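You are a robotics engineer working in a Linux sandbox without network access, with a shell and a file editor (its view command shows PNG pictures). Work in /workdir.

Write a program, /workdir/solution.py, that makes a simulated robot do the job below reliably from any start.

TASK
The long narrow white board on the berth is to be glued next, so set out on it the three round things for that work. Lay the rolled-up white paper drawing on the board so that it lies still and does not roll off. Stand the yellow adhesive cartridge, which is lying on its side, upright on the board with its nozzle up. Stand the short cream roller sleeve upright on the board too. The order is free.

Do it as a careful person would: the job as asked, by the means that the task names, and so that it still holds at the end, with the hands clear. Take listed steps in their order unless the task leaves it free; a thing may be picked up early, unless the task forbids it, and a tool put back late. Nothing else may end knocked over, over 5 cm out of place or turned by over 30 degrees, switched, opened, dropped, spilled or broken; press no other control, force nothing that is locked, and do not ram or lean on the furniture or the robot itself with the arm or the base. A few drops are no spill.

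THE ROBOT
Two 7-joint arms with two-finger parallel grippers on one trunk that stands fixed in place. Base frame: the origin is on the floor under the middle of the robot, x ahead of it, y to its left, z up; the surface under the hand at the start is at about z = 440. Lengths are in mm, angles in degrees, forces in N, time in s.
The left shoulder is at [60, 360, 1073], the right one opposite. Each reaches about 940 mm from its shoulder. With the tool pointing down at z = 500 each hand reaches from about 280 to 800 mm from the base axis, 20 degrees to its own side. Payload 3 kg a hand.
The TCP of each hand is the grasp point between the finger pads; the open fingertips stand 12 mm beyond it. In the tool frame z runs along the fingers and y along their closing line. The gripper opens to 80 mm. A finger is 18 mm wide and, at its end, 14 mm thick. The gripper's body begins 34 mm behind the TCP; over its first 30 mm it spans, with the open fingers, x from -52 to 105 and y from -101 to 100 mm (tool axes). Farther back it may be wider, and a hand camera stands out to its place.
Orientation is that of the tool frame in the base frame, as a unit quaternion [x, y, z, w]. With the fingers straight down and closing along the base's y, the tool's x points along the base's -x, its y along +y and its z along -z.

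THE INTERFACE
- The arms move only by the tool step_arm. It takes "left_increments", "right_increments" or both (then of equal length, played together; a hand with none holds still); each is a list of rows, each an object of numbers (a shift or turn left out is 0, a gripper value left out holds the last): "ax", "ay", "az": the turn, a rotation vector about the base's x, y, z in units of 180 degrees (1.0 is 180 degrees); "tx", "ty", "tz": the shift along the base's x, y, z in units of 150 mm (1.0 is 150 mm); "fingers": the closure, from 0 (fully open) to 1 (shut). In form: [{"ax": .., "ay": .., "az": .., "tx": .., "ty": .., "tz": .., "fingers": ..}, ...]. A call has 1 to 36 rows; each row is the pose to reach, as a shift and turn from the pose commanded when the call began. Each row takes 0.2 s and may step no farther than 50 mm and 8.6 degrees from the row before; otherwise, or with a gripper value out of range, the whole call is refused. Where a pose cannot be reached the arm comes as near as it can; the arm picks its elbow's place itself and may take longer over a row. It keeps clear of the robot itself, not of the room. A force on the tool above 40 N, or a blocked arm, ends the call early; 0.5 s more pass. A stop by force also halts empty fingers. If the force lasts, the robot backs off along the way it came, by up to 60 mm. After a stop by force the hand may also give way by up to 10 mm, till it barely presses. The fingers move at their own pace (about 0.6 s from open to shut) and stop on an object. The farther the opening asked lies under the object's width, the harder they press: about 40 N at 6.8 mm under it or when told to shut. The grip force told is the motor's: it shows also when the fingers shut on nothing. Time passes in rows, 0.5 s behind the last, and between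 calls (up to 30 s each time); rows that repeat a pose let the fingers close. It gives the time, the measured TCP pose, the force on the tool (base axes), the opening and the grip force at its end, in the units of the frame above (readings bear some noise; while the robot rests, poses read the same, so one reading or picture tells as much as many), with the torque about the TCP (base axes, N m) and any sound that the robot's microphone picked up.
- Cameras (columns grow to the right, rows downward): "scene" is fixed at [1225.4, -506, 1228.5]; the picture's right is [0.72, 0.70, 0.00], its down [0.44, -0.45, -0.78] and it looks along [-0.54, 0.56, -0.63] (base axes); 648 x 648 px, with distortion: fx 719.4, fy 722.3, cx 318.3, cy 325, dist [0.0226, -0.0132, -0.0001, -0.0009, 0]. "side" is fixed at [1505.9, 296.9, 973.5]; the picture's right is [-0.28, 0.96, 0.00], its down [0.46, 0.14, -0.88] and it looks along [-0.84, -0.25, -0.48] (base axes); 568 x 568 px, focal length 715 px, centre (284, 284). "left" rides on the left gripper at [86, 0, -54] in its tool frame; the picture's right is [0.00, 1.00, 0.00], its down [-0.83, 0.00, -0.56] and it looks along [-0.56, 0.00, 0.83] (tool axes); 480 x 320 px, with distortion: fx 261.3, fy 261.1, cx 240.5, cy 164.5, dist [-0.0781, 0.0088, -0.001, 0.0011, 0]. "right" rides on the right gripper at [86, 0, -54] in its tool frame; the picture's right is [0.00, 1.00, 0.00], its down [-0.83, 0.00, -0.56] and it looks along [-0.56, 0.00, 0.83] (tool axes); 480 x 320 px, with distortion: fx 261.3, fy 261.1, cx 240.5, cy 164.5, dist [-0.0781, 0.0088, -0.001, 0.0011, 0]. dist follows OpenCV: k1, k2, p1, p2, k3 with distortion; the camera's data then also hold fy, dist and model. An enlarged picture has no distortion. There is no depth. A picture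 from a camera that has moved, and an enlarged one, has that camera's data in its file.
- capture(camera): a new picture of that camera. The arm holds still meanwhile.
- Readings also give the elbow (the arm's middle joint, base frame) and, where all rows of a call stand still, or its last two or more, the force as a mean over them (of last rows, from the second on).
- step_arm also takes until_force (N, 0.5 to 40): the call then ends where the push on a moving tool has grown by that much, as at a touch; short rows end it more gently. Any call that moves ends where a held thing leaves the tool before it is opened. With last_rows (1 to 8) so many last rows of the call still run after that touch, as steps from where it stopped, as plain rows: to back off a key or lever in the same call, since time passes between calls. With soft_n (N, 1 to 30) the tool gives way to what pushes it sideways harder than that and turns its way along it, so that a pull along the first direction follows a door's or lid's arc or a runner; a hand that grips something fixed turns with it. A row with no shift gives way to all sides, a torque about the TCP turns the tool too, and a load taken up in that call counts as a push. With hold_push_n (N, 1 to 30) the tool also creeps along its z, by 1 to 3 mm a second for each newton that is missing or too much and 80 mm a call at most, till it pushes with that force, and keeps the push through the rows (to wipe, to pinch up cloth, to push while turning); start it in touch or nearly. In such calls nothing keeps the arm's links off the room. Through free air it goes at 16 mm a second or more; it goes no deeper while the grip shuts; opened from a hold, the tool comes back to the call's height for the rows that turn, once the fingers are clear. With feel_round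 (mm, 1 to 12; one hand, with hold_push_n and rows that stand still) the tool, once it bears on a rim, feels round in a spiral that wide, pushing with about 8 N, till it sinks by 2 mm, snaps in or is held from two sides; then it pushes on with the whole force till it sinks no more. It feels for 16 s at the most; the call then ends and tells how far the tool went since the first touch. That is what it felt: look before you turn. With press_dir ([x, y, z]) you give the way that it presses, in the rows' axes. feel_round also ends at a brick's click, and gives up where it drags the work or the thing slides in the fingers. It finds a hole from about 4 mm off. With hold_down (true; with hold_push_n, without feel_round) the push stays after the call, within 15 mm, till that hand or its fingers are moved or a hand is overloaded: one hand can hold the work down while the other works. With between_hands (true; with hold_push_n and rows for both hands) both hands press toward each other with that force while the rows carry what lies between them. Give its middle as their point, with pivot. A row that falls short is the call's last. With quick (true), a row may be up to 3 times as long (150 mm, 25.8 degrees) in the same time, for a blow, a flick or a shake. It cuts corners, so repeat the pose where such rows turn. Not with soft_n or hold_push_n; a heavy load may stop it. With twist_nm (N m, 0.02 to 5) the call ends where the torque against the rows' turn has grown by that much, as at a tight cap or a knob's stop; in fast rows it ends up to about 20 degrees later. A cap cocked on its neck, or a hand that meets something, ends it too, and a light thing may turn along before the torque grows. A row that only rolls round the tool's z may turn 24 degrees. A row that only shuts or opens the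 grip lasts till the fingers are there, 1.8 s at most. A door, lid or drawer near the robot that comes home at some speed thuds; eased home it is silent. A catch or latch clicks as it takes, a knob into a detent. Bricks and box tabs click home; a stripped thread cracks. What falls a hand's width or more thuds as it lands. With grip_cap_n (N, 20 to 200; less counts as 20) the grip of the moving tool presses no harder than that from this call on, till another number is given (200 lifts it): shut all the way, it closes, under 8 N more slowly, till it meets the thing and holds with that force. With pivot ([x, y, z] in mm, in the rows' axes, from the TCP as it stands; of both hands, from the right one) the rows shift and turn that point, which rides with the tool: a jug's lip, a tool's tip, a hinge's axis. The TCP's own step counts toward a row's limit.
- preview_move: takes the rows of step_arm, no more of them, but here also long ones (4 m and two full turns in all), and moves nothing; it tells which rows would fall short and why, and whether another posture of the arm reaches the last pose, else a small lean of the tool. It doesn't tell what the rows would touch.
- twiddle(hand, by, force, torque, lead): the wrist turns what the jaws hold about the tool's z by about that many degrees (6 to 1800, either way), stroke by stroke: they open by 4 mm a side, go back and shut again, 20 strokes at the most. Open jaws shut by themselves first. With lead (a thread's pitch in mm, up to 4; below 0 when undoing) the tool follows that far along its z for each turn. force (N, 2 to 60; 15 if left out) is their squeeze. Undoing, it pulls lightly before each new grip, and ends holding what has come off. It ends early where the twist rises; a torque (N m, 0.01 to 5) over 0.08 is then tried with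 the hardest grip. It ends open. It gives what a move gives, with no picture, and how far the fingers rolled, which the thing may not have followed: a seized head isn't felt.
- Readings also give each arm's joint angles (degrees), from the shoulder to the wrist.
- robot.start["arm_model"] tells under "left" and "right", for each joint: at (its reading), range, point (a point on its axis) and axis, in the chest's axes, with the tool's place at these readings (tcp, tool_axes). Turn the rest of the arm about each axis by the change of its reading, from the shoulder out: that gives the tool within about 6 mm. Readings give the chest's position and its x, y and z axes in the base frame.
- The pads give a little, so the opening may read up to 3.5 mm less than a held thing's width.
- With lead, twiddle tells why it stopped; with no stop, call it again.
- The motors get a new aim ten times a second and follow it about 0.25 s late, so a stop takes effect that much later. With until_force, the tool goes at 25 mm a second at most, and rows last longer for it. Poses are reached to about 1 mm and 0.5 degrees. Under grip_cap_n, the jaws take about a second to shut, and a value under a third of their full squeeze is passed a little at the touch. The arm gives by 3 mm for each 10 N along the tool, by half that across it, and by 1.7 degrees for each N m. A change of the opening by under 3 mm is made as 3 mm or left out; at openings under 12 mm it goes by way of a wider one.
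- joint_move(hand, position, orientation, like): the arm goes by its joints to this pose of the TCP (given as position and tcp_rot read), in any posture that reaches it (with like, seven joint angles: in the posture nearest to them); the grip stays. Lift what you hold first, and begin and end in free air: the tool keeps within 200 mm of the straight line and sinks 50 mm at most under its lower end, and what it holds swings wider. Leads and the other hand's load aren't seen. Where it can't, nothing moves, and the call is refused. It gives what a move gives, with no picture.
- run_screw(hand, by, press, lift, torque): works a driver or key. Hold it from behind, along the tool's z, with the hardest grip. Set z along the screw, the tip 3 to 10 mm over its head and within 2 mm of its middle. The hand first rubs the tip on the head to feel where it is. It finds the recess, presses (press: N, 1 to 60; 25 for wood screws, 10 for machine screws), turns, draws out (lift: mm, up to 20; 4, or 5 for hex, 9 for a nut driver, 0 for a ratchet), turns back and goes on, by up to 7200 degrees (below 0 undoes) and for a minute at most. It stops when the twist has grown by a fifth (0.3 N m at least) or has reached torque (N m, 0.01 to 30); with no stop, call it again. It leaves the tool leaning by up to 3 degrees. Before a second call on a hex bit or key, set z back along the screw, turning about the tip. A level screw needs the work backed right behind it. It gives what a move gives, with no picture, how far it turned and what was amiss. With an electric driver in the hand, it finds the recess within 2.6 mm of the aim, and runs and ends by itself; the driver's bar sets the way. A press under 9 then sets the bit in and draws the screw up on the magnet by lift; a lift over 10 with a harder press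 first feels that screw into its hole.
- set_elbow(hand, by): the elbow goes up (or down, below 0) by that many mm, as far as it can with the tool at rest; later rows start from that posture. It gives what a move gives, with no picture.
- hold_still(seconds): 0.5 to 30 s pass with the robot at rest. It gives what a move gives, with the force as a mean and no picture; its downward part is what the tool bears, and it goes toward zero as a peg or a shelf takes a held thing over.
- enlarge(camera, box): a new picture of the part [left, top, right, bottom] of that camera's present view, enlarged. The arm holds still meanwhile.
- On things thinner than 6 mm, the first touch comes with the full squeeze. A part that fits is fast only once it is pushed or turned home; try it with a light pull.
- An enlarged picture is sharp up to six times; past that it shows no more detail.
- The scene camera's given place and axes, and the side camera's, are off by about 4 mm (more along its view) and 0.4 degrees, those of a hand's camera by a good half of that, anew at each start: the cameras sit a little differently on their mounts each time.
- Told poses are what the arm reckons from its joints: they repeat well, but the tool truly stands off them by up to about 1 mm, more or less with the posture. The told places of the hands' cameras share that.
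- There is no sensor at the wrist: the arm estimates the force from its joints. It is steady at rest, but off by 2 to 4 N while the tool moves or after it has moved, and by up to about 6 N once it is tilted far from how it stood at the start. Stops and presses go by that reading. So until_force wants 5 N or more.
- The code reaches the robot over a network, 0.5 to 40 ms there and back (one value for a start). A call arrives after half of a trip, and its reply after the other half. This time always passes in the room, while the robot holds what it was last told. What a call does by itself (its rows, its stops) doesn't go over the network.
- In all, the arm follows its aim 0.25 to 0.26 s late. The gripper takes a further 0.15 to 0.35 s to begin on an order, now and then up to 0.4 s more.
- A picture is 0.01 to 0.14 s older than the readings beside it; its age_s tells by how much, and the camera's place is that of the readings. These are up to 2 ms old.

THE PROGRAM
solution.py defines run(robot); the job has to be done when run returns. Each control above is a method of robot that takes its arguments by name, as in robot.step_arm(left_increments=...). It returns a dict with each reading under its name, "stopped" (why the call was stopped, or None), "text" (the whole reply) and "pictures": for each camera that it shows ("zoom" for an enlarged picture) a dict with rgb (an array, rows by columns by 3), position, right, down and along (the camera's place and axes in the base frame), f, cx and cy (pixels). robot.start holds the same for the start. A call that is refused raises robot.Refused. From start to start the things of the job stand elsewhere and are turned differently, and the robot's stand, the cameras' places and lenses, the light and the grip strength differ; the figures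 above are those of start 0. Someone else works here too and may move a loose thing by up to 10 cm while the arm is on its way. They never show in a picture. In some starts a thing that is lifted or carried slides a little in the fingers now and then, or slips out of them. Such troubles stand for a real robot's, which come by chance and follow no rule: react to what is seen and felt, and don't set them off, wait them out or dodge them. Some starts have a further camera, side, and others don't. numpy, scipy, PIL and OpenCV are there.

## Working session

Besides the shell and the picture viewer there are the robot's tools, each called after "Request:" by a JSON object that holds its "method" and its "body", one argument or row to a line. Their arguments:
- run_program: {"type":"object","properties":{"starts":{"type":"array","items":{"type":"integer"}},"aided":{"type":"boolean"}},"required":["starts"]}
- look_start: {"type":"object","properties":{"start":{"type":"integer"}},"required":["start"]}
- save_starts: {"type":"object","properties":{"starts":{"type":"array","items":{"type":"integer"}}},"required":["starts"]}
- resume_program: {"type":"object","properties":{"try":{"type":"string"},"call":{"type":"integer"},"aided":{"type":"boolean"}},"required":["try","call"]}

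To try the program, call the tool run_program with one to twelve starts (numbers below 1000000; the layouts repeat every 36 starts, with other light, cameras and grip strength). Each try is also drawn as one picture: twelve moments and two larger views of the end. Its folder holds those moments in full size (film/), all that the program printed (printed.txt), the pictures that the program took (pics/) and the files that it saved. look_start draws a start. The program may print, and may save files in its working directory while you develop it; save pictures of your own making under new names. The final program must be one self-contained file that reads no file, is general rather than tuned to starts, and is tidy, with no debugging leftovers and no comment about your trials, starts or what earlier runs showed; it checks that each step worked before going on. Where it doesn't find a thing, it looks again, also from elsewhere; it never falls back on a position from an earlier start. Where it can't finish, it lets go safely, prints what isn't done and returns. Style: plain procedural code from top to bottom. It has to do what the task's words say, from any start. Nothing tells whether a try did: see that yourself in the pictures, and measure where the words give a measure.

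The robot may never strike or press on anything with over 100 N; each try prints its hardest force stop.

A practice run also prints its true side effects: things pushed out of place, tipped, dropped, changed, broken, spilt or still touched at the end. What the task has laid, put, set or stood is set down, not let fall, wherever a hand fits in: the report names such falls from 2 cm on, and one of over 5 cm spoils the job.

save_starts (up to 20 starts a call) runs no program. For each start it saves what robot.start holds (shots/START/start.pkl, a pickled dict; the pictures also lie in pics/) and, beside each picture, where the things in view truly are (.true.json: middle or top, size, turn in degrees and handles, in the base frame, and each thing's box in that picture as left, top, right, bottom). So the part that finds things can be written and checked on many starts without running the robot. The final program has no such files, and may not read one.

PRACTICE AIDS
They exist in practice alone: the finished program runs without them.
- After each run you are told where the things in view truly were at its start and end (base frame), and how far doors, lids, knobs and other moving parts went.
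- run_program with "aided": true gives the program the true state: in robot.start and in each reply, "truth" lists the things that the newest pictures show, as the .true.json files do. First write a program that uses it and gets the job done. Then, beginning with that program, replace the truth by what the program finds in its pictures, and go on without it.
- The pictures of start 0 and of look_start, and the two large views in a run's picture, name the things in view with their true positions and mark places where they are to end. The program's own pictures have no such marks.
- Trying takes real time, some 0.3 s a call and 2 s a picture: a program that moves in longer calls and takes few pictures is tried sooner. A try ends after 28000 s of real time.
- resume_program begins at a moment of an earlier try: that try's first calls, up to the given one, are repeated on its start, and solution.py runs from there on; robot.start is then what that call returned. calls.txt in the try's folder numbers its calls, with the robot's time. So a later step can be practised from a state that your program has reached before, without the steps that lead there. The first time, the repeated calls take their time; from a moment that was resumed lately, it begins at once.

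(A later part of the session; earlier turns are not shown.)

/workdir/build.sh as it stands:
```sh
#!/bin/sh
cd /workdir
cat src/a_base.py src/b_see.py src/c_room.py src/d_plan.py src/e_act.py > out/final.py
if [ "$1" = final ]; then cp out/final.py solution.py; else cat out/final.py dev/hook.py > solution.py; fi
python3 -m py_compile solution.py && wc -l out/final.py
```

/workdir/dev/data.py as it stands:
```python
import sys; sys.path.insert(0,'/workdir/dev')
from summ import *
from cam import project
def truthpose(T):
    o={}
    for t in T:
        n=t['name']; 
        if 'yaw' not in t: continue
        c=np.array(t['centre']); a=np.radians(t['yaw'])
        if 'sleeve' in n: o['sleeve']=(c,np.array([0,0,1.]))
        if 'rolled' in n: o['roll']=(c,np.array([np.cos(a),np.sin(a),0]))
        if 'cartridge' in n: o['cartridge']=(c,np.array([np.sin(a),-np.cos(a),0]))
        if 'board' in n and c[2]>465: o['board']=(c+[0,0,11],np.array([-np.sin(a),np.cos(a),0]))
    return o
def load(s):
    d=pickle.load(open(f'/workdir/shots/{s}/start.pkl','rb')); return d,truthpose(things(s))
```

View /workdir/runs/046_start2070/film.png

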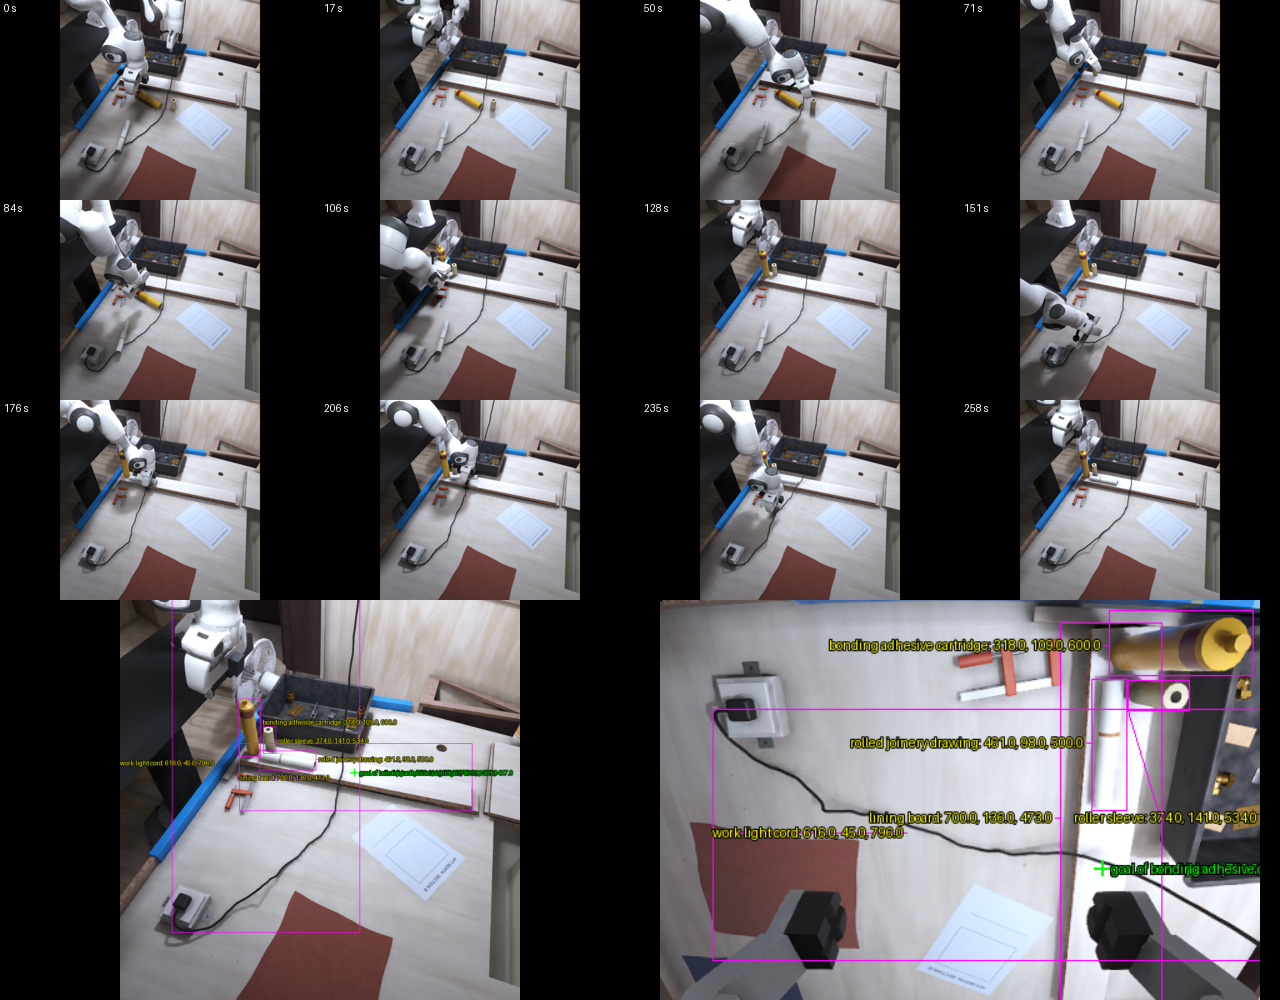

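View /workdir/runs/046_start2129/film.png

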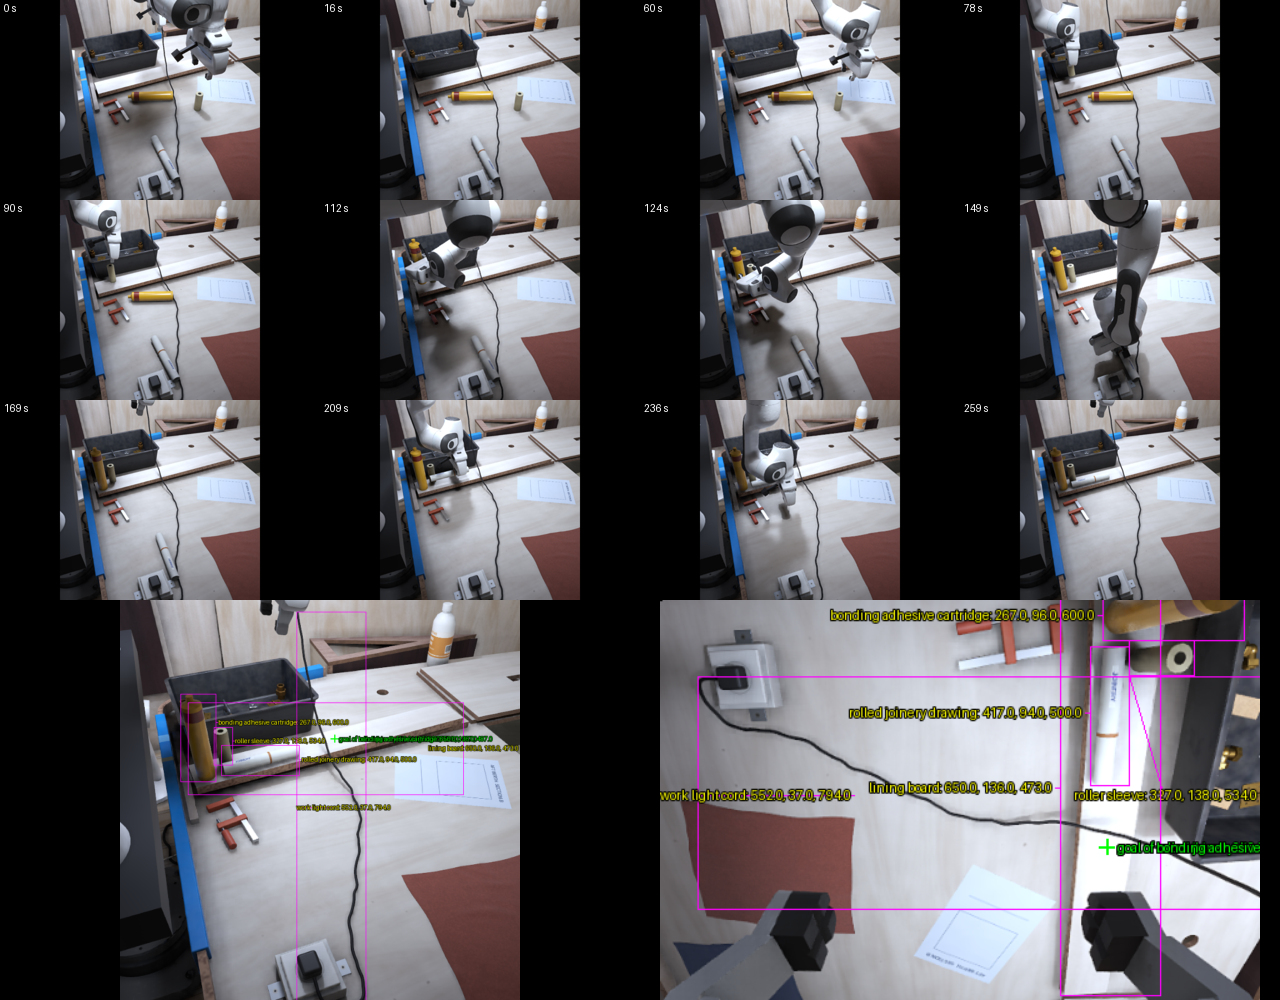

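View /workdir/runs/046_start2052/film.png

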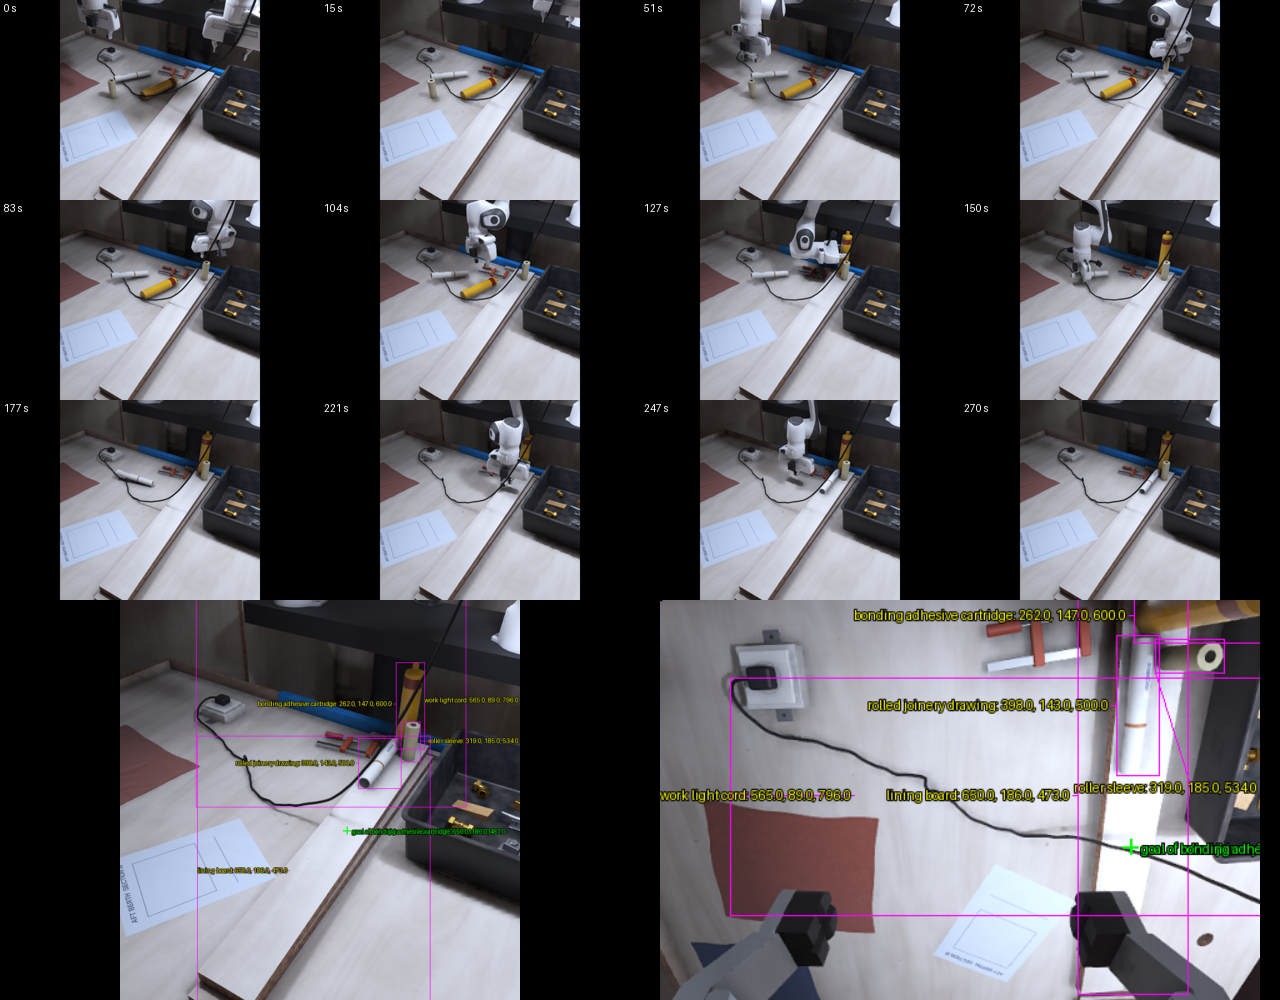

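```bash
cd /workdir; cat dev/hook.py; cat dev/lg.py; cat dev/mkresume.py; ls runs/046_start2070/pics | grep png | tr '\n' ' '
```

```text
# ======================= development hook (not part of the final program)
import pickle as _pk, time as _tm
_LOG = dict(views=[], events=[])
_T0 = _tm.time(); _LAST = []
def _r(x, n=0):
    return np.round(np.asarray(x, float), n).tolist() if n else np.round(np.asarray(x, float)).astype(int).tolist()
def _ps(p):
    if not p: return str(p)
    return f"{p['name']}{'^' if p.get('standing') else '_'} {_r(p['centre'])} ax{_r(p['axis'],2)} m{p.get('match',0):.2f}"
def _say(job, *a):
    print(f"[{job['reading']['t']:.0f}|{_tm.time()-_T0:.0f}]", *a)
def _wrap(name, after):
    f = globals()[name]
    def g(*a, **k):
        r = f(*a, **k); after(r, *a, **k); return r
    globals()[name] = g
def _mv(v, job, camera, picture):
    v['id'] = len(_LOG['views']); _LAST[:] = [v]
    rd = {k: x for k, x in job['reading'].items() if k not in ('pictures', 'text', 'truth')}
    _LOG['views'].append(dict(camera=camera, picture=dict(picture), reading=rd, held=job['held'], shifts=dict(job['camera shifts']), truth=job.get('truth')))
def _ids(views): return [v['id'] for v in views]
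def _ev(kind, job, **k):
    _LOG['events'].append(dict(kind=kind, t=job['reading']['t'], board=job.get('board'), things=dict(job['things']), held=job['held'], cord=job.get('cord'), **k))
def _loc(r, job, name, views):
    _say(job, 'locate', name, _ids(views), _ps(r), '' if r or name not in job['things'] else 'LOST' if job['things'][name]['lost'] else 'kept'); _ev('locate', job, name=name, views=_ids(views), result=r)
def _stock(r, job, views):
    _say(job, 'stock', r, _ps(job.get('board')))
def _room(r, job, views):
    _say(job, 'cord', _r(job['cord'][[0, 97, 157]]) if len(job['cord']) else None, {k: _r(v) for k, v in job['camera shifts'].items()}); _ev('stock', job, views=_ids(views))
def _fh(r, job, hand):
    if job['held']['name'] != 'cartridge': return
    _c, _a = held_pose(job, hand); r = held_match(_LAST[0], _c[None], _a[None], 1.0)[0]
    views = [dict(id=len(_LOG['views']) - 1)]
    h = job['held']; _say(job, 'hold', _ids(views), f'm{r:.2f}', _r(h['centre'], 1), 'ang %.1f' % np.degrees(np.arctan2(h['axis'][0], h['axis'][2]))); _ev('hold', job, hand=hand, views=_ids(views))
def _send(r, job, hand, places, frames, opening=None, **o):
    d = job['reading']; p, F = pose_of(job, hand)
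    _say(job, ' send', hand[0], len(places), _r(p), 'z', _r(F[:, 2], 1), 'e%.0f' % np.linalg.norm(p - places[-1]), 'q', _r(d[hand + '_joint angles']), 'w', d[hand + '_gripper_width'], 'g', round(d[hand + '_grip_force']), 'F', _r(d[hand + '_contact_force']), (d['stopped'] or '')[:90], *[(k, v) for k, v in d.items() if ('sound' in k or 'heard' in k) and v])
def _gs(r, job, name):
    _say(job, 'grasps', name, [(g['hand'][0], float(round(g['cost'], 2)), _r(g['hold']['centre']), _r(g['frame'][:, 2], 1), _r(g['frame'][:, 0], 1)) for g in r[:2]])
def _pl(r, job, hand):
    _say(job, 'placings', [(float(round(g['cost'], 2)), _r(on_board(job['board'], g['centre'])[0]), _r(g['frame'][:, 2], 1), _r(g['frame'][:, 0], 1)) for g in r[:2]])
def _rt(r, job, goal):
    hand, place = goal['hand'], goal['place'] + goal['hover']
    _say(job, ' route', hand[0], _r(place), 'cost %.2f' % r[2], 'top', _r(r[0][:, 2].max()))
for _n, _f in (('shed_cord', lambda r, job, *a: _say(job, 'shed', r, _r(a[1]), _r(a[2], 2))), ('nudge', lambda r, job, *a: _say(job, 'nudged')), ('locate_board', lambda r, job, *a: r and _say(job, 'BOARD', _ps(job['board']))), ('make_view', _mv), ('locate', _loc), ('take_stock', _stock), ('map_room', _room), ('fit_hold', _fh), ('send', _send), ('choose_grasps', _gs), ('choose_placings', _pl), ('plan_route', _rt)):
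    _wrap(_n, _f)
_run = run
def run(robot):
    import traceback
    _LOG['start'] = {k: v for k, v in robot.start.items() if k != 'pictures'}
    try:
        _run(robot)
    except Exception:
        traceback.print_exc(file=__import__('sys').stdout)
    finally:
        for v in _LOG['views']:
            v['picture']['rgb'] = cv2.imencode('.png', np.ascontiguousarray(v['picture']['rgb']))[1]
        _pk.dump(_LOG, open('log.pkl', 'wb'))
        print(' ' * 3000)
import sys,pickle,glob,json,time,re; sys.path.insert(0,'/workdir/dev')
import os; os.chdir('/workdir')
exec(''.join(open(f).read() for f in sorted(glob.glob('/workdir/src/*.py'))))
import draw
from data import load,S as SHOTS
def getrun(r):
    p=sorted(glob.glob(f'/workdir/runs/{r}*' if '_' in str(r) else f'/workdir/runs/*_start{r}'))[-1]
    if '_' in str(r) and os.path.isdir(f'/workdir/runs/{r}'): p=f'/workdir/runs/{r}'
    L=pickle.load(open(p+'/log.pkl','rb')); L['path']=p; L['s']=int(re.findall(r'start(\d+)',p)[0])
    L['arms']={h:read_arm(L['start'],h) for h in HANDS}; return L
def getview(L,i):
    v=L['views'][i]; pic=dict(v['picture']); pic['rgb']=cv2.imdecode(pic['rgb'],1)
    w=make_view(dict(reading=v['reading'],arms=L['arms'],held=v['held'],**{'camera shifts':v.get('shifts',{})}),v['camera'],pic); w['id']=i; return w
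def getjob(L,e,i=None):
    i=e['views'][0] if i is None else i
    b=e['board']; b=b and dict(b,axis=b['axis']*np.sign(b['axis']@b['centre']))
    return dict(reading=L['views'][i]['reading'],arms=L['arms'],board=b,things=dict(e['things']),held=e['held'],prospects={})
def truth(L): return load(L['s']%36)[1]
def overlay(L,i,e,job=None):
    v=getview(L,i); im=v['rgb'].copy(); G=globals()
    if e.get('board'): draw.draw_board(G,im,v,e['board'],(0,200,255))
    for p in e['things'].values(): draw.draw_cyl(G,im,v,p['name'],p['centre'],p['axis'],(255,0,0))
    if e.get('held') and e.get('hand'):
        p,F=pose_of(dict(reading=L['views'][i]['reading']),e['hand']); h=e['held']; draw.draw_cyl(G,im,v,h['name'],p+F@h['centre'],F@h['axis'],(0,255,0))
    if e.get('cord') is not None and len(e['cord']):
        for p in project(v,e['cord'][::4]): cv2.circle(im,(int(p[0]),int(p[1])),1,(255,0,255),-1)
    cv2.putText(im,f"{L['s']}:{i} {e['kind']}",(5,20),0,0.6,(255,0,0),2)
    return im
def sheet(ims,name='out/a.png',cols=3,w=480,h=320):
    out=[]
    for im in ims:
        k=min(w/im.shape[1],h/im.shape[0]); r=cv2.resize(im,None,fx=k,fy=k,interpolation=cv2.INTER_AREA); c=np.zeros((h,w,3),np.uint8); c[:r.shape[0],:r.shape[1]]=r[:h,:w]; out.append(c)
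    while len(out)%cols: out.append(out[0]*0)
    cv2.imwrite(name,np.vstack([np.hstack(out[i:i+cols]) for i in range(0,len(out),cols)])[...,::-1])
if __name__=='__main__':
    ims=[]
    for arg in sys.argv[1:]:
        r,ids=arg.split(':'); L=getrun(r)
        for i in map(int,ids.split(',')):
            es=[e for e in L['events'] if i in e['views']]
            ims.append(overlay(L,i,es[-1] if es else dict(kind='',things={})))
    sheet(ims)
# builds solution.py that starts the whole program afresh from a resumed moment of run argv[1]
import sys,pickle,numpy as np
L=pickle.load(open(f'/workdir/runs/{sys.argv[1]}/log.pkl','rb')); s=L['start']
cams=sorted({v['camera'] for v in L['views']})
def plain(x):
    if isinstance(x,dict): return {k:plain(v) for k,v in x.items()}
    if isinstance(x,(list,tuple,np.ndarray)): return [plain(v) for v in x]
    return x.item() if hasattr(x,'item') else x
keep={k:plain(s[k]) for k in ('arm_model','chest position','chest axes')}
src=open('/workdir/out/final.py').read()+open('/workdir/dev/hook.py').read()+f'''
_run2 = run
class _R:
    def __init__(s, r):
        s._r = r; d = dict(r.hold_still(seconds=0.5)); d.update({keep!r})
        d['pictures'] = {{c: r.capture(camera=c)['pictures'][c] for c in {cams!r}}}; s.start = d
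    def __getattr__(s, n): return getattr(s._r, n)
def run(robot): _run2(_R(robot))
'''
open('/workdir/solution.py','w').write(src)
000_left.png 000_right.png 000_scene.png 000_side.png 004_right.png 005_left.png 006_scene.png 007_side.png 011_left.png 015_right.png 016_scene.png 017_side.png 020_right.png 022_right.png 029_scene.png 030_side.png 039_right.png 040_left.png 041_scene.png 042_side.png 045_right.png 047_right.png 053_right.png 057_right.png 058_scene.png 059_side.png 062_right.png 068_right.png 069_left.png 070_scene.png 071_side.png 077_right.png 079_right.png 089_scene.png 090_side.png 101_right.png 102_left.png 103_scene.png 104_side.png 106_right.png 107_scene.png 108_side.png 110_right.png 112_right.png 118_scene.png 119_side.png 130_right.png 131_left.png 132_scene.png 133_side.png 144_right.png 145_left.png 146_scene.png 147_side.png 
```

```bash
cd /workdir; cat > /tmp/sh.py <<'E'
import cv2,sys,numpy as np
ims=[]
for p in sys.argv[2:]:
    im=cv2.imread(p); k=min(480/im.shape[1],360/im.shape[0]); r=cv2.resize(im,None,fx=k,fy=k,interpolation=cv2.INTER_AREA)
    c=np.zeros((360,480,3),np.uint8); c[:r.shape[0],:r.shape[1]]=r[:360,:480]; cv2.putText(c,p.split('start')[1].replace('/pics/',' '),(5,18),0,0.55,(0,0,255),2); ims.append(c)
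while len(ims)%3: ims.append(ims[0]*0)
cv2.imwrite(sys.argv[1],np.vstack([np.hstack(ims[i:i+3]) for i in range(0,len(ims),3)]))
E
P=runs/046_start2070/pics; python3 /tmp/sh.py out/a.png $P/101_right.png $P/102_left.png $P/104_side.png $P/106_right.png $P/110_right.png $P/112_right.png $P/130_right.png $P/133_side.png $P/144_right.png
P=runs/046_start2039/pics; ls $P | grep png | tr '\n' ' '; python3 /tmp/sh.py out/b.png $P/077_right.png $P/080_right.png $P/087_right.png $P/089_scene.png $P/092_right.png $P/096_right.png
```

```text
000_left.png 000_right.png 000_scene.png 000_side.png 003_right.png 004_left.png 006_scene.png 007_side.png 011_left.png 015_right.png 016_scene.png 017_side.png 020_right.png 022_right.png 030_scene.png 031_side.png 040_right.png 041_left.png 042_scene.png 043_side.png 048_left.png 050_left.png 055_left.png 058_left.png 059_scene.png 060_side.png 063_left.png 069_right.png 070_left.png 071_scene.png 072_side.png 077_right.png 080_right.png 087_right.png 088_left.png 089_scene.png 090_side.png 092_right.png 096_right.png 097_left.png 098_scene.png 099_side.png 101_right.png 104_right.png 113_scene.png 114_side.png 122_right.png 123_left.png 124_scene.png 125_side.png 136_right.png 137_left.png 138_scene.png 139_side.png 
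```

View /workdir/out/a.png

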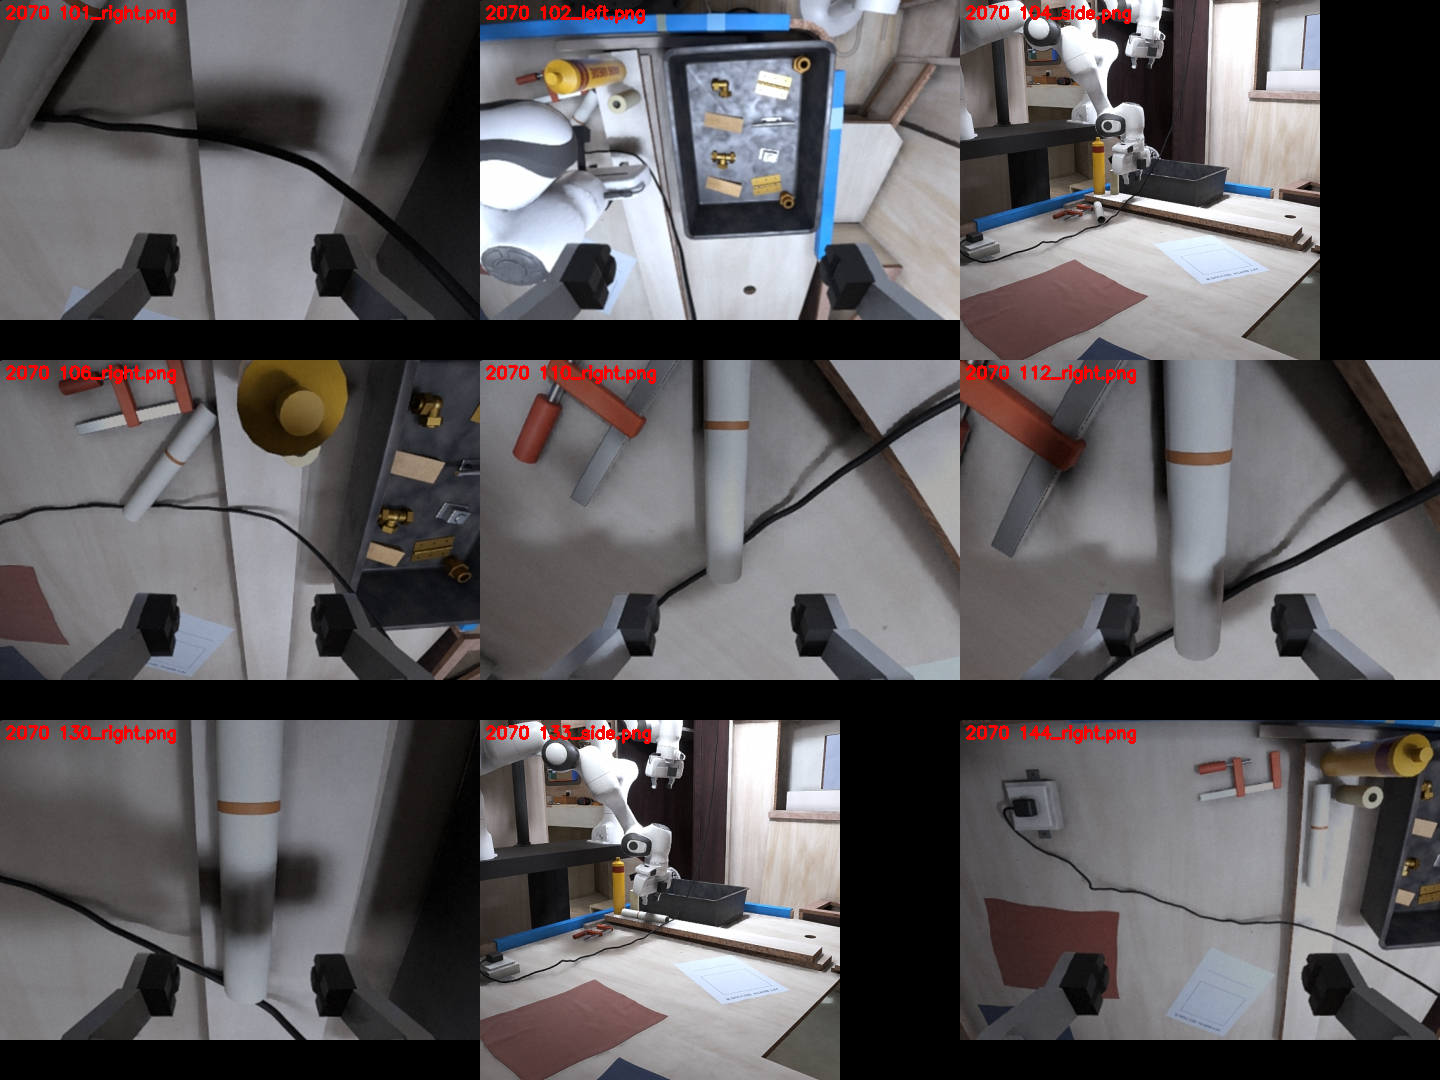

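View /workdir/out/b.png

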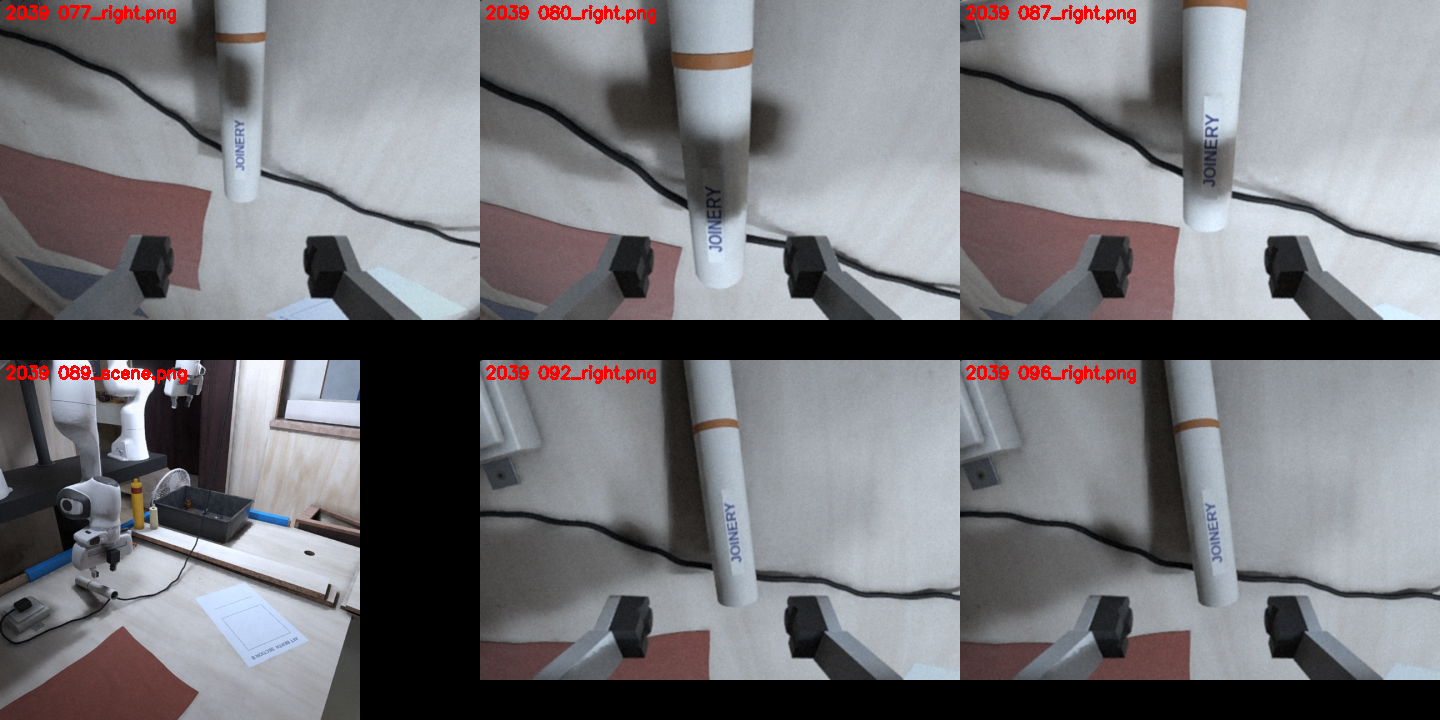

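```bash
cd /workdir; sed -n 1,34p solution.py; sed -n 560,760p solution.py; ./build.sh
```

```text
"""Set out the paper roll, the roller sleeve and the adhesive cartridge on the white board.

The board, the things and what is in the way are found by fitting their shapes to the
pictures. Each pick and place is planned with a model of the arms, and each thing is set
down by touch and looked at afterwards. If the work light's cord is caught in the roll, it is
stripped off and pushed back to its place. Lengths are in mm, angles in radians unless named.
"""
import contextlib
import itertools

import cv2
import numpy as np
from scipy import ndimage
from scipy.spatial.transform import Rotation

HANDS = ('right', 'left')
UP = np.array([0.0, 0.0, 1.0])
BERTH_Z, RAIL_HEIGHT = 440.0, 60.0
BOARD_LENGTH, BOARD_WIDTH, BOARD_THICKNESS = 840.0, 105.0, 22.0
BOARD_Z = BERTH_Z + 2 * BOARD_THICKNESS          # the board lies on a second one

# The things as cylinders, in the usual order of work: the lowest first, the tallest last.
# The cartridge's axis points to its nozzle, the roll's to the side of its rubber band.
SHAPES = {
    'roll': dict(radius=16.0, half=105.0, barrel=(-105.0, 105.0), band=22.0, stands=False),
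    'sleeve': dict(radius=18.0, half=50.0, barrel=(-50.0, 50.0), stands=True),
    'cartridge': dict(radius=23.5, half=116.0, barrel=(-116.0, 98.0), band=(59.5, 89.0), stands=True),
}
SQUEEZE = dict(roll=20, sleeve=20, cartridge=40)                           # N
HELD_WIDTH = dict(roll=(25, 36), sleeve=(12, 39), cartridge=(41, 52))      # the sleeve is foam and flattens
HOLD_DOUBT = dict(roll=16.0, sleeve=22.0, cartridge=12.0)                  # how far off a held thing may hang


# ---------------------------------------------------------------- small helpers
# ---------------------------------------------------------------- what is in the way

GRID_CORNER, GRID_STEP, GRID_SHAPE = np.array([50.0, -750.0, BERTH_Z + 4]), 10.0, (105, 175, 70)


def cord_map(view):
    """Two maps: nearness to a thin dark line, and whether such a line could be seen there."""
    light, free = view['maps'][..., 2], view['maps'][..., 3]
    behind = cv2.morphologyEx(light, cv2.MORPH_CLOSE, np.ones((15, 15)))
    line = (behind - light > 0.55) & (light < -0.8) & (view['maps'][..., 0] < 0.15) & (free > 0)
    line &= ~ndimage.binary_dilation(ndimage.binary_erosion(line, np.ones((8, 8))), np.ones((17, 17)))
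    distance = cv2.distanceTransform((~line).astype(np.uint8), cv2.DIST_L2, 3)
    return np.dstack([1 / (1 + (distance / 7) ** 2), ramp(behind, -1.1, -0.4) * free]).astype(np.float32), line


def cord_points(rows, lengths):
    """Points of cords that leave the berth at x, y toward a yaw and hang with a given radius of bend."""
    bend = np.abs(rows[:, 3:]) + 1e-3
    run, rise = bend * np.arcsinh(lengths / bend), np.hypot(bend, np.maximum(lengths, 0)) - bend
    foot = np.c_[rows[:, :2], np.full(len(rows), BERTH_Z + 3)]
    return foot[:, None] + run[..., None] * direction(rows[:, 2])[:, None] + rise[..., None] * UP


def trail_points(foot, yaw, rows, lengths):
    """Points of cords that lie on the berth, from a foot on. A row holds a turn and five shifts to the side."""
    aside = rows[:, 1:] @ np.array([np.interp(lengths, np.linspace(0, lengths[-1], 5), one) for one in np.eye(5)])
    way = direction(yaw + rows[:, :1])
    return foot + lengths[:, None] * way + aside[..., None] * np.cross(UP, way)


def find_cord(board, views):
    """Points along a cord that hangs down across the board and trails on over the berth; none if none shows."""
    maps, lines = zip(*[cord_map(view) for view in views])

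    def agreement(points):
        near, seen = np.stack([sample(view, points, image) for view, image in zip(views, maps)], axis=1)
        return ((near * seen).sum(axis=0) / (seen.sum(axis=0) + 1.5)) ** 2

    def cost(rows):
        points = cord_points(rows, np.linspace(0, 520, 27))
        along, across = on_board(board, points)
        crosses = (across[:, 0] * across[:, -1] < 0) & (np.abs(along).max(axis=1) < BOARD_LENGTH / 2)
        hanging = ramp(points[..., 2], BERTH_Z - 20, BERTH_Z + 50)
        return ramp(rows[:, 3], 240, 500) - crosses * (hanging * agreement(points)).mean(axis=1)

    feet = np.vstack([cast(view, np.argwhere(line)[::5, ::-1], BERTH_Z + 3) for view, line in zip(views, lines)
                      if line.any()] + [np.array([[500.0, 0.0, BERTH_Z]])])
    feet = np.unique(np.round(feet[in_workspace(feet), :2] / 16), axis=0) * 16
    feet = feet[np.argsort(-agreement(np.c_[feet, np.full(len(feet), BERTH_Z + 3)]))[:200]]
    rows = np.array([(*foot, yaw, bend) for foot in feet
                     for yaw in np.radians(np.arange(0, 360, 10)) for bend in (120, 200)])
    values, fits = np.concatenate([cost(part) for part in np.array_split(rows, 10)]), []
    for _ in range(8):
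        best = rows[np.argmin(values)]
        fits.append(minimise(cost, best, [15, 15, 0.1, 30], rounds=10))
        values[(np.linalg.norm(rows[:, :2] - best[:2], axis=1) < 40) & (np.cos(rows[:, 2] - best[2]) > 0.95)] = 0
    row, value = min(fits, key=lambda fit: fit[1])
    if value > -0.08:
        return np.zeros((0, 3))
    hanging = cord_points(row[None], np.arange(0, 1000, 5.0))[0]

    def trail_cost(rows):
        points = trail_points(hanging[0], row[2] + np.pi, rows, np.linspace(0, 480, 49))
        return (np.diff(rows[:, 1:], 2) ** 2).sum(axis=1) / 40000 - agreement(points).mean(axis=1)

    rows = np.array([[turned, shift, 0, 0, 0, 0]
                     for turned in np.radians(np.arange(-70, 71, 2)) for shift in (-15, 0, 15)])
    trail, _ = minimise(trail_cost, rows[np.argmin(trail_cost(rows))], [0.03] + [12] * 5, rounds=10)
    return np.vstack([trail_points(hanging[0], row[2] + np.pi, trail[None], np.arange(0, 481, 5.0))[0, ::-1], hanging])


def cord_crossing(job, centre, axis):
    """The point at which the cord on the berth may be caught in the roll, and its way there, from the plug; or None."""
    trail = job['cord'][job['cord'][:, 2] < BERTH_Z + 30] * [1, 1, 0] + centre[2] * UP
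    gaps = thing_gap(dict(name='roll', centre=centre, axis=unit(axis * [1, 1, 0])), trail)
    if gaps.min(initial=np.inf) > 9:
        return None
    nearest, half = np.argmin(gaps), SHAPES['roll']['half']
    before, after = trail[np.clip([nearest - 25, nearest + 15], 0, len(trail) - 1)]
    return centre + np.clip(dot(trail[nearest] - centre, axis), -half, half) * axis, unit(after - before)


def clutter_map(view):
    """Two maps: too dark or too coloured for the bare berth, and seen."""
    s = np.moveaxis(view['maps'], 2, 0)
    odd = np.maximum(ramp(s[2], -0.8, -1.2), ramp(np.maximum(np.abs(s[0]), np.abs(s[1])), 0.22, 0.35))
    return np.dstack([cv2.dilate(odd, np.ones((5, 5))), s[3] * (1 - is_yellow(s))]).astype(np.float32)


def in_rail(board, views, points):
    """Which points lie in or behind the low rail beyond the board's near end; it shows by the blue tape on its top."""
    def line(rows):
        normals = turn(rows[:, 1:] * UP) @ board['axis']
        return board['centre'] * [1, 1, 0] + (BERTH_Z + RAIL_HEIGHT) * UP - rows[:, :1] * normals, normals

    def cost(rows):
        middles, normals = (part[:, None] for part in line(rows))
        top = middles + np.linspace(-500, 500, 51)[:, None] * np.cross(UP, normals)
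        tape, inside = (np.stack([sample(view, top + by * normals) for view in views], axis=1) for by in (-6, 6))
        trust = np.array([1.0 if view['camera'] in HANDS else 0.2 for view in views])
        seen = tape[3] * inside[3] * trust[:, None, None]
        return -(seen * (is_blue(tape) - 0.7 * is_blue(inside))).sum(axis=(0, 2)) / (seen.sum(axis=(0, 2)) + 20)

    row, value = minimise(cost, [BOARD_LENGTH / 2 + 50, 0], [40, 0.1], count=200)
    middles, normals = line(row[None])
    return (dot(points - middles[0], normals[0]) < 0) & (points[..., 2] < BERTH_Z + RAIL_HEIGHT) & (value < -0.1)


def distance_grid(filled):
    if not filled.any():
        return np.full(GRID_SHAPE, 1000.0, np.float32)
    return (ndimage.distance_transform_edt(~filled) * GRID_STEP).astype(np.float32)


def map_room(job, views):
    """Distance grids for the hanging cord and for whatever no picture shows to be bare berth.

    A cord that is caught in the roll will sag and swing once it is freed, so it is given more room.
    Clutter is taken to reach 70 mm up. The side of the board from which nothing is fetched
    gets no close look, so the hands keep 130 mm above all of it.
    """
    job['cord'], roll = find_cord(job['board'], views), job['things'].get('roll')
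    job['caught'] = bool(roll and cord_crossing(job, roll['centre'], roll['axis']))
    play = [sag * UP + swing * job['board']['axis'] for sag in range(0, 101, 10) for swing in range(0, 41, 10)]
    cord = np.vstack([job['cord'] - shift for shift in play]) if job['caught'] else job['cord']
    cells = np.round((cord - GRID_CORNER) / GRID_STEP).astype(int)
    filled = np.zeros(GRID_SHAPE, bool)
    filled[tuple(cells[((cells >= 0) & (cells < GRID_SHAPE)).all(axis=1)].T)] = True
    job['cord grid'] = distance_grid(filled)

    points = GRID_CORNER + GRID_STEP * np.moveaxis(np.indices((*GRID_SHAPE[:2], 13), np.float32), 0, -1)
    odd, seen = np.stack([sample(view, points, clutter_map(view)) for view in views], axis=1)
    clutter = ((odd * seen).sum(axis=0) > 0.75 * seen.sum(axis=0)) & (seen.sum(axis=0) > 1.5)
    along, across = on_board(job['board'], points)
    clutter &= (np.abs(along) > BOARD_LENGTH / 2 + 10) | (np.abs(across) > BOARD_WIDTH / 2 + 30)
    clutter &= (points[..., 2] < BERTH_Z + 70) & ndimage.maximum_filter(clutter[..., :3].any(axis=2), 3)[..., None]
    for pose in job['things'].values():
        clutter &= thing_gap(pose, points) > 14
    clutter[..., 2:] &= ndimage.binary_opening(clutter, np.ones((2, 2, 3)))[..., 2:]
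    job['side'] = np.sign(sum(on_board(job['board'], pose['centre'])[1] for pose in job['things'].values()))
    filled = np.zeros(GRID_SHAPE, bool)
    filled[..., :13] = clutter | in_rail(job['board'], views, points) | (-job['side'] * across > BOARD_WIDTH / 2 + 68)
    job['clutter grid'] = distance_grid(filled)


def grid_gap(grid, points):
    cells = np.moveaxis((points - GRID_CORNER) / GRID_STEP, -1, 0)
    return ndimage.map_coordinates(grid, cells, order=1, mode='nearest') - 3


def box_gap(*beyond):
    """Distance to a box, from how far points lie beyond each pair of its faces."""
    return np.sqrt(sum(np.maximum(part, 0) ** 2 for part in beyond)) + np.minimum(np.maximum.reduce(beyond), 0)


def ground_gap(board, points):
    along, across = on_board(board, points)
    return np.minimum(points[..., 2] - BERTH_Z, box_gap(np.abs(along) - BOARD_LENGTH / 2,
                                                        np.abs(across) - BOARD_WIDTH / 2, points[..., 2] - BOARD_Z))


def thing_gap(pose, points):
    offset, shape = points - pose['centre'], SHAPES[pose['name']]
    along = dot(offset, pose['axis'])
    return box_gap(np.abs(along) - shape['half'],
                   np.sqrt(np.maximum(dot(offset, offset) - along ** 2, 0)) - shape['radius'])


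def robot_gap(hand, points):
    """Distance to the other arm, which waits at its rest, and to the plate that the arms stand on."""
    gap = box_gap(points[..., 0] - 170, np.abs(points[..., 1]) - 480, np.abs(points[..., 2] - 710) - 30)
    for height, radius in ((80, 110), (230, 80), (340, 80)):
        gap = np.minimum(gap, np.linalg.norm(points - REST[HANDS[hand == 'right']] - height * UP, axis=-1) - radius)
    return gap


def wall_gap(board, points):
    """Distance to the room beside the robot, short of the berth. No picture maps it, so it counts as wall."""
    return box_gap(on_board(board, points)[0] + BOARD_LENGTH / 2 + 70, 680 - np.hypot(points[..., 0], points[..., 1]))


def crowding(job, hand, centres, radii, skip=None):
    """A cost for sets of balls: 0 with room to spare, 1 to 5 at a touch. The thing named in skip is left out."""
    def worst(gaps, wanted):
        return lack((gaps - radii).min(axis=-1), wanted)

    cost = 2 * worst(grid_gap(job['cord grid'], centres), 35) + 1.5 * worst(grid_gap(job['clutter grid'], centres), 26)
    for name, pose in job['things'].items():
        if name != skip:
            gaps = thing_gap(pose, centres)
            cost += 3 * worst(gaps, 35) + 2 * worst(gaps, 14)
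    return cost + 2 * worst(robot_gap(hand, centres), 40) + 2 * worst(wall_gap(job['board'], centres), 30)


# ---------------------------------------------------------------- planning
# A hold is where a thing's centre and axis lie in the tool frame.

SPOTS = np.arange(-386.0, 387.0, 10.0)           # places along the board
LANES = dict(roll=23.0, sleeve=-27.0, cartridge=12.0)      # staggered across it, toward the side they come from
RETREAT = 70.0                                   # how far the open hand draws back
LIFT = 40.0                                      # height at which carrying begins and ends
1588 out/final.py
```

Request:
{"method": "run_program", "body": {
  "starts": [2070,2129,2052,2039]
}}

```text
start 2070: the program ran to its end; ended at 209 s after 95 calls; force stops 0; side effects: none; picture: runs/047_start2070/film.png
truly, at the start (base frame, mm): roller sleeve middle [731.0, -47.0, 490.0], turned 75.0 degrees; lining board middle [700.0, 136.0, 473.0], turned -86.0 degrees; rolled joinery drawing middle [513.0, -347.0, 467.0], turned -79.0 degrees; bonding adhesive cartridge middle [538.0, -30.0, 463.0], turned -108.0 degrees; work light cord middle [621.0, 29.0, 797.0]; lining board middle [720.0, 148.0, 451.0], turned -87.0 degrees; oak wedge middle [610.0, 340.0, 454.0], turned -103.0 degrees; brass tee middle [533.0, 339.0, 459.0], turned -95.0 degrees; parts crate middle [480.0, 395.0, 502.0], turned -87.0 degrees; oak wedge middle [440.0, 340.0, 454.0], turned -99.0 degrees; brass hinge middle [610.0, 455.0, 447.0], turned -79.0 degrees; small clamp middle [348.0, -64.0, 449.0], turned -80.0 degrees; door catch middle [525.0, 455.0, 455.0], turned -99.0 degrees; bronze union middle [640.0, 505.0, 469.0], turned -90.0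 degrees; deck cleat middle [440.0, 455.0, 460.0], turned -87.0 degrees; work light plug middle [400.0, -500.0, 482.0], turned 0.0 degrees
truly, at the end (base frame, mm): roller sleeve middle [373.0, 139.0, 534.0], turned 105.0 degrees; lining board middle [700.0, 136.0, 473.0], turned -86.0 degrees; rolled joinery drawing middle [464.0, 95.0, 500.0], turned -176.0 degrees; bonding adhesive cartridge middle [315.0, 90.0, 600.0], turned 171.0 degrees; work light cord middle [612.0, 42.0, 801.0]

start 2129: the program ran to its end; ended at 216 s after 97 calls; force stops 0; side effects: none; picture: runs/047_start2129/film.png
truly, at the start (base frame, mm): roller sleeve middle [686.0, -179.0, 490.0], turned 137.0 degrees; lining board middle [650.0, 136.0, 473.0], turned -86.0 degrees; rolled joinery drawing middle [426.0, -394.0, 456.0], turned 94.0 degrees; bonding adhesive cartridge middle [488.0, -30.0, 463.0], turned -108.0 degrees; work light cord middle [576.0, 52.0, 799.0]; lining board middle [670.0, 148.0, 451.0], turned -88.0 degrees; oak wedge middle [560.0, 340.0, 454.0], turned -103.0 degrees; parts crate middle [430.0, 395.0, 502.0], turned -87.0 degrees; brass hinge middle [560.0, 455.0, 447.0], turned -79.0 degrees; bronze union middle [590.0, 505.0, 469.0], turned -90.0 degrees; door catch middle [475.0, 455.0, 455.0], turned -99.0 degrees; deck cleat middle [390.0, 455.0, 460.0], turned -87.0 degrees; work light plug middle [350.0, -500.0, 482.0], turned 0.0 degrees
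truly, at the end (base frame, mm): roller sleeve middle [326.0, 139.0, 534.0], turned 137.0 degrees; lining board middle [650.0, 136.0, 473.0], turned -86.0 degrees; rolled joinery drawing middle [420.0, 95.0, 500.0], turned 4.0 degrees; bonding adhesive cartridge middle [268.0, 96.0, 600.0], turned -162.0 degrees; work light cord middle [552.0, 38.0, 793.0]

start 2052: the program ran to its end; ended at 218 s after 95 calls; force stops 0; side effects: none; picture: runs/047_start2052/film.png
truly, at the start (base frame, mm): roller sleeve middle [666.0, -151.0, 490.0], turned 59.0 degrees; lining board middle [650.0, 186.0, 473.0], turned -86.0 degrees; rolled joinery drawing middle [483.0, -171.0, 464.0], turned 150.0 degrees; bonding adhesive cartridge middle [488.0, 20.0, 464.0], turned -108.0 degrees; work light cord middle [568.0, 110.0, 799.0]; oak wedge middle [560.0, 390.0, 454.0], turned -103.0 degrees; brass tee middle [483.0, 389.0, 459.0], turned -95.0 degrees; parts crate middle [430.0, 445.0, 502.0], turned -87.0 degrees; brass hinge middle [560.0, 505.0, 447.0], turned -79.0 degrees; bronze union middle [590.0, 555.0, 469.0], turned -90.0 degrees; lining board middle [670.0, 198.0, 451.0], turned -88.0 degrees; door catch middle [475.0, 505.0, 455.0], turned -99.0 degrees; oak wedge middle [390.0, 390.0, 454.0], turned -99.0 degrees; deck cleat middle [390.0, 505.0, 460.0], turned -87.0 degrees; drawing sheet middle [900.0, -40.0, 440.0], its own corners [[818.0, 122.0, 440.0], [720.0, -63.0, 440.0], [982.0, -203.0, 440.0], [1080.0, -17.0, 440.0]], 100% lying open; brass elbow middle [310.0, 385.0, 460.0], turned -89.0 degrees
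truly, at the end (base frame, mm): roller sleeve middle [323.0, 189.0, 534.0], turned 60.0 degrees; lining board middle [650.0, 186.0, 473.0], turned -86.0 degrees; rolled joinery drawing middle [409.0, 146.0, 500.0], turned 3.0 degrees; bonding adhesive cartridge middle [266.0, 147.0, 600.0], turned -154.0 degrees; work light cord middle [556.0, 81.0, 797.0]

start 2039: the program ran to its end; ended at 268 s after 116 calls; force stops 0; side effects: none; picture: runs/047_start2039/film.png
truly, at the start (base frame, mm): roller sleeve middle [696.0, -215.0, 490.0], turned -176.0 degrees; lining board middle [650.0, 186.0, 473.0], turned -86.0 degrees; rolled joinery drawing middle [459.0, -262.0, 467.0], turned -176.0 degrees; bonding adhesive cartridge middle [488.0, 20.0, 463.0], turned -108.0 degrees; work light cord middle [581.0, 82.0, 799.0]; lining board middle [670.0, 198.0, 451.0], turned -88.0 degrees; oak wedge middle [560.0, 390.0, 454.0], turned -103.0 degrees; work light plug middle [350.0, -450.0, 482.0], turned 0.0 degrees; parts crate middle [430.0, 445.0, 502.0], turned -87.0 degrees; brass hinge middle [560.0, 505.0, 447.0], turned -79.0 degrees; bronze union middle [590.0, 555.0, 469.0], turned -90.0 degrees; door catch middle [475.0, 505.0, 455.0], turned -99.0 degrees; dust cloth middle [750.0, -501.0, 441.0], its own corners [[616.0, -297.0, 441.0], [578.0, -658.0, 441.0], [876.0, -698.0, 441.0], [913.0, -337.0, 442.0]], 100% lying open; deck cleat middle [390.0, 505.0, 460.0], turned -87.0 degrees
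truly, at the end (base frame, mm): roller sleeve middle [322.0, 190.0, 534.0], turned -175.0 degrees; lining board middle [650.0, 186.0, 473.0], turned -86.0 degrees; rolled joinery drawing middle [417.0, 147.0, 500.0], turned 4.0 degrees; bonding adhesive cartridge middle [264.0, 149.0, 600.0], turned -166.0 degrees; work light cord middle [553.0, 79.0, 797.0]
```

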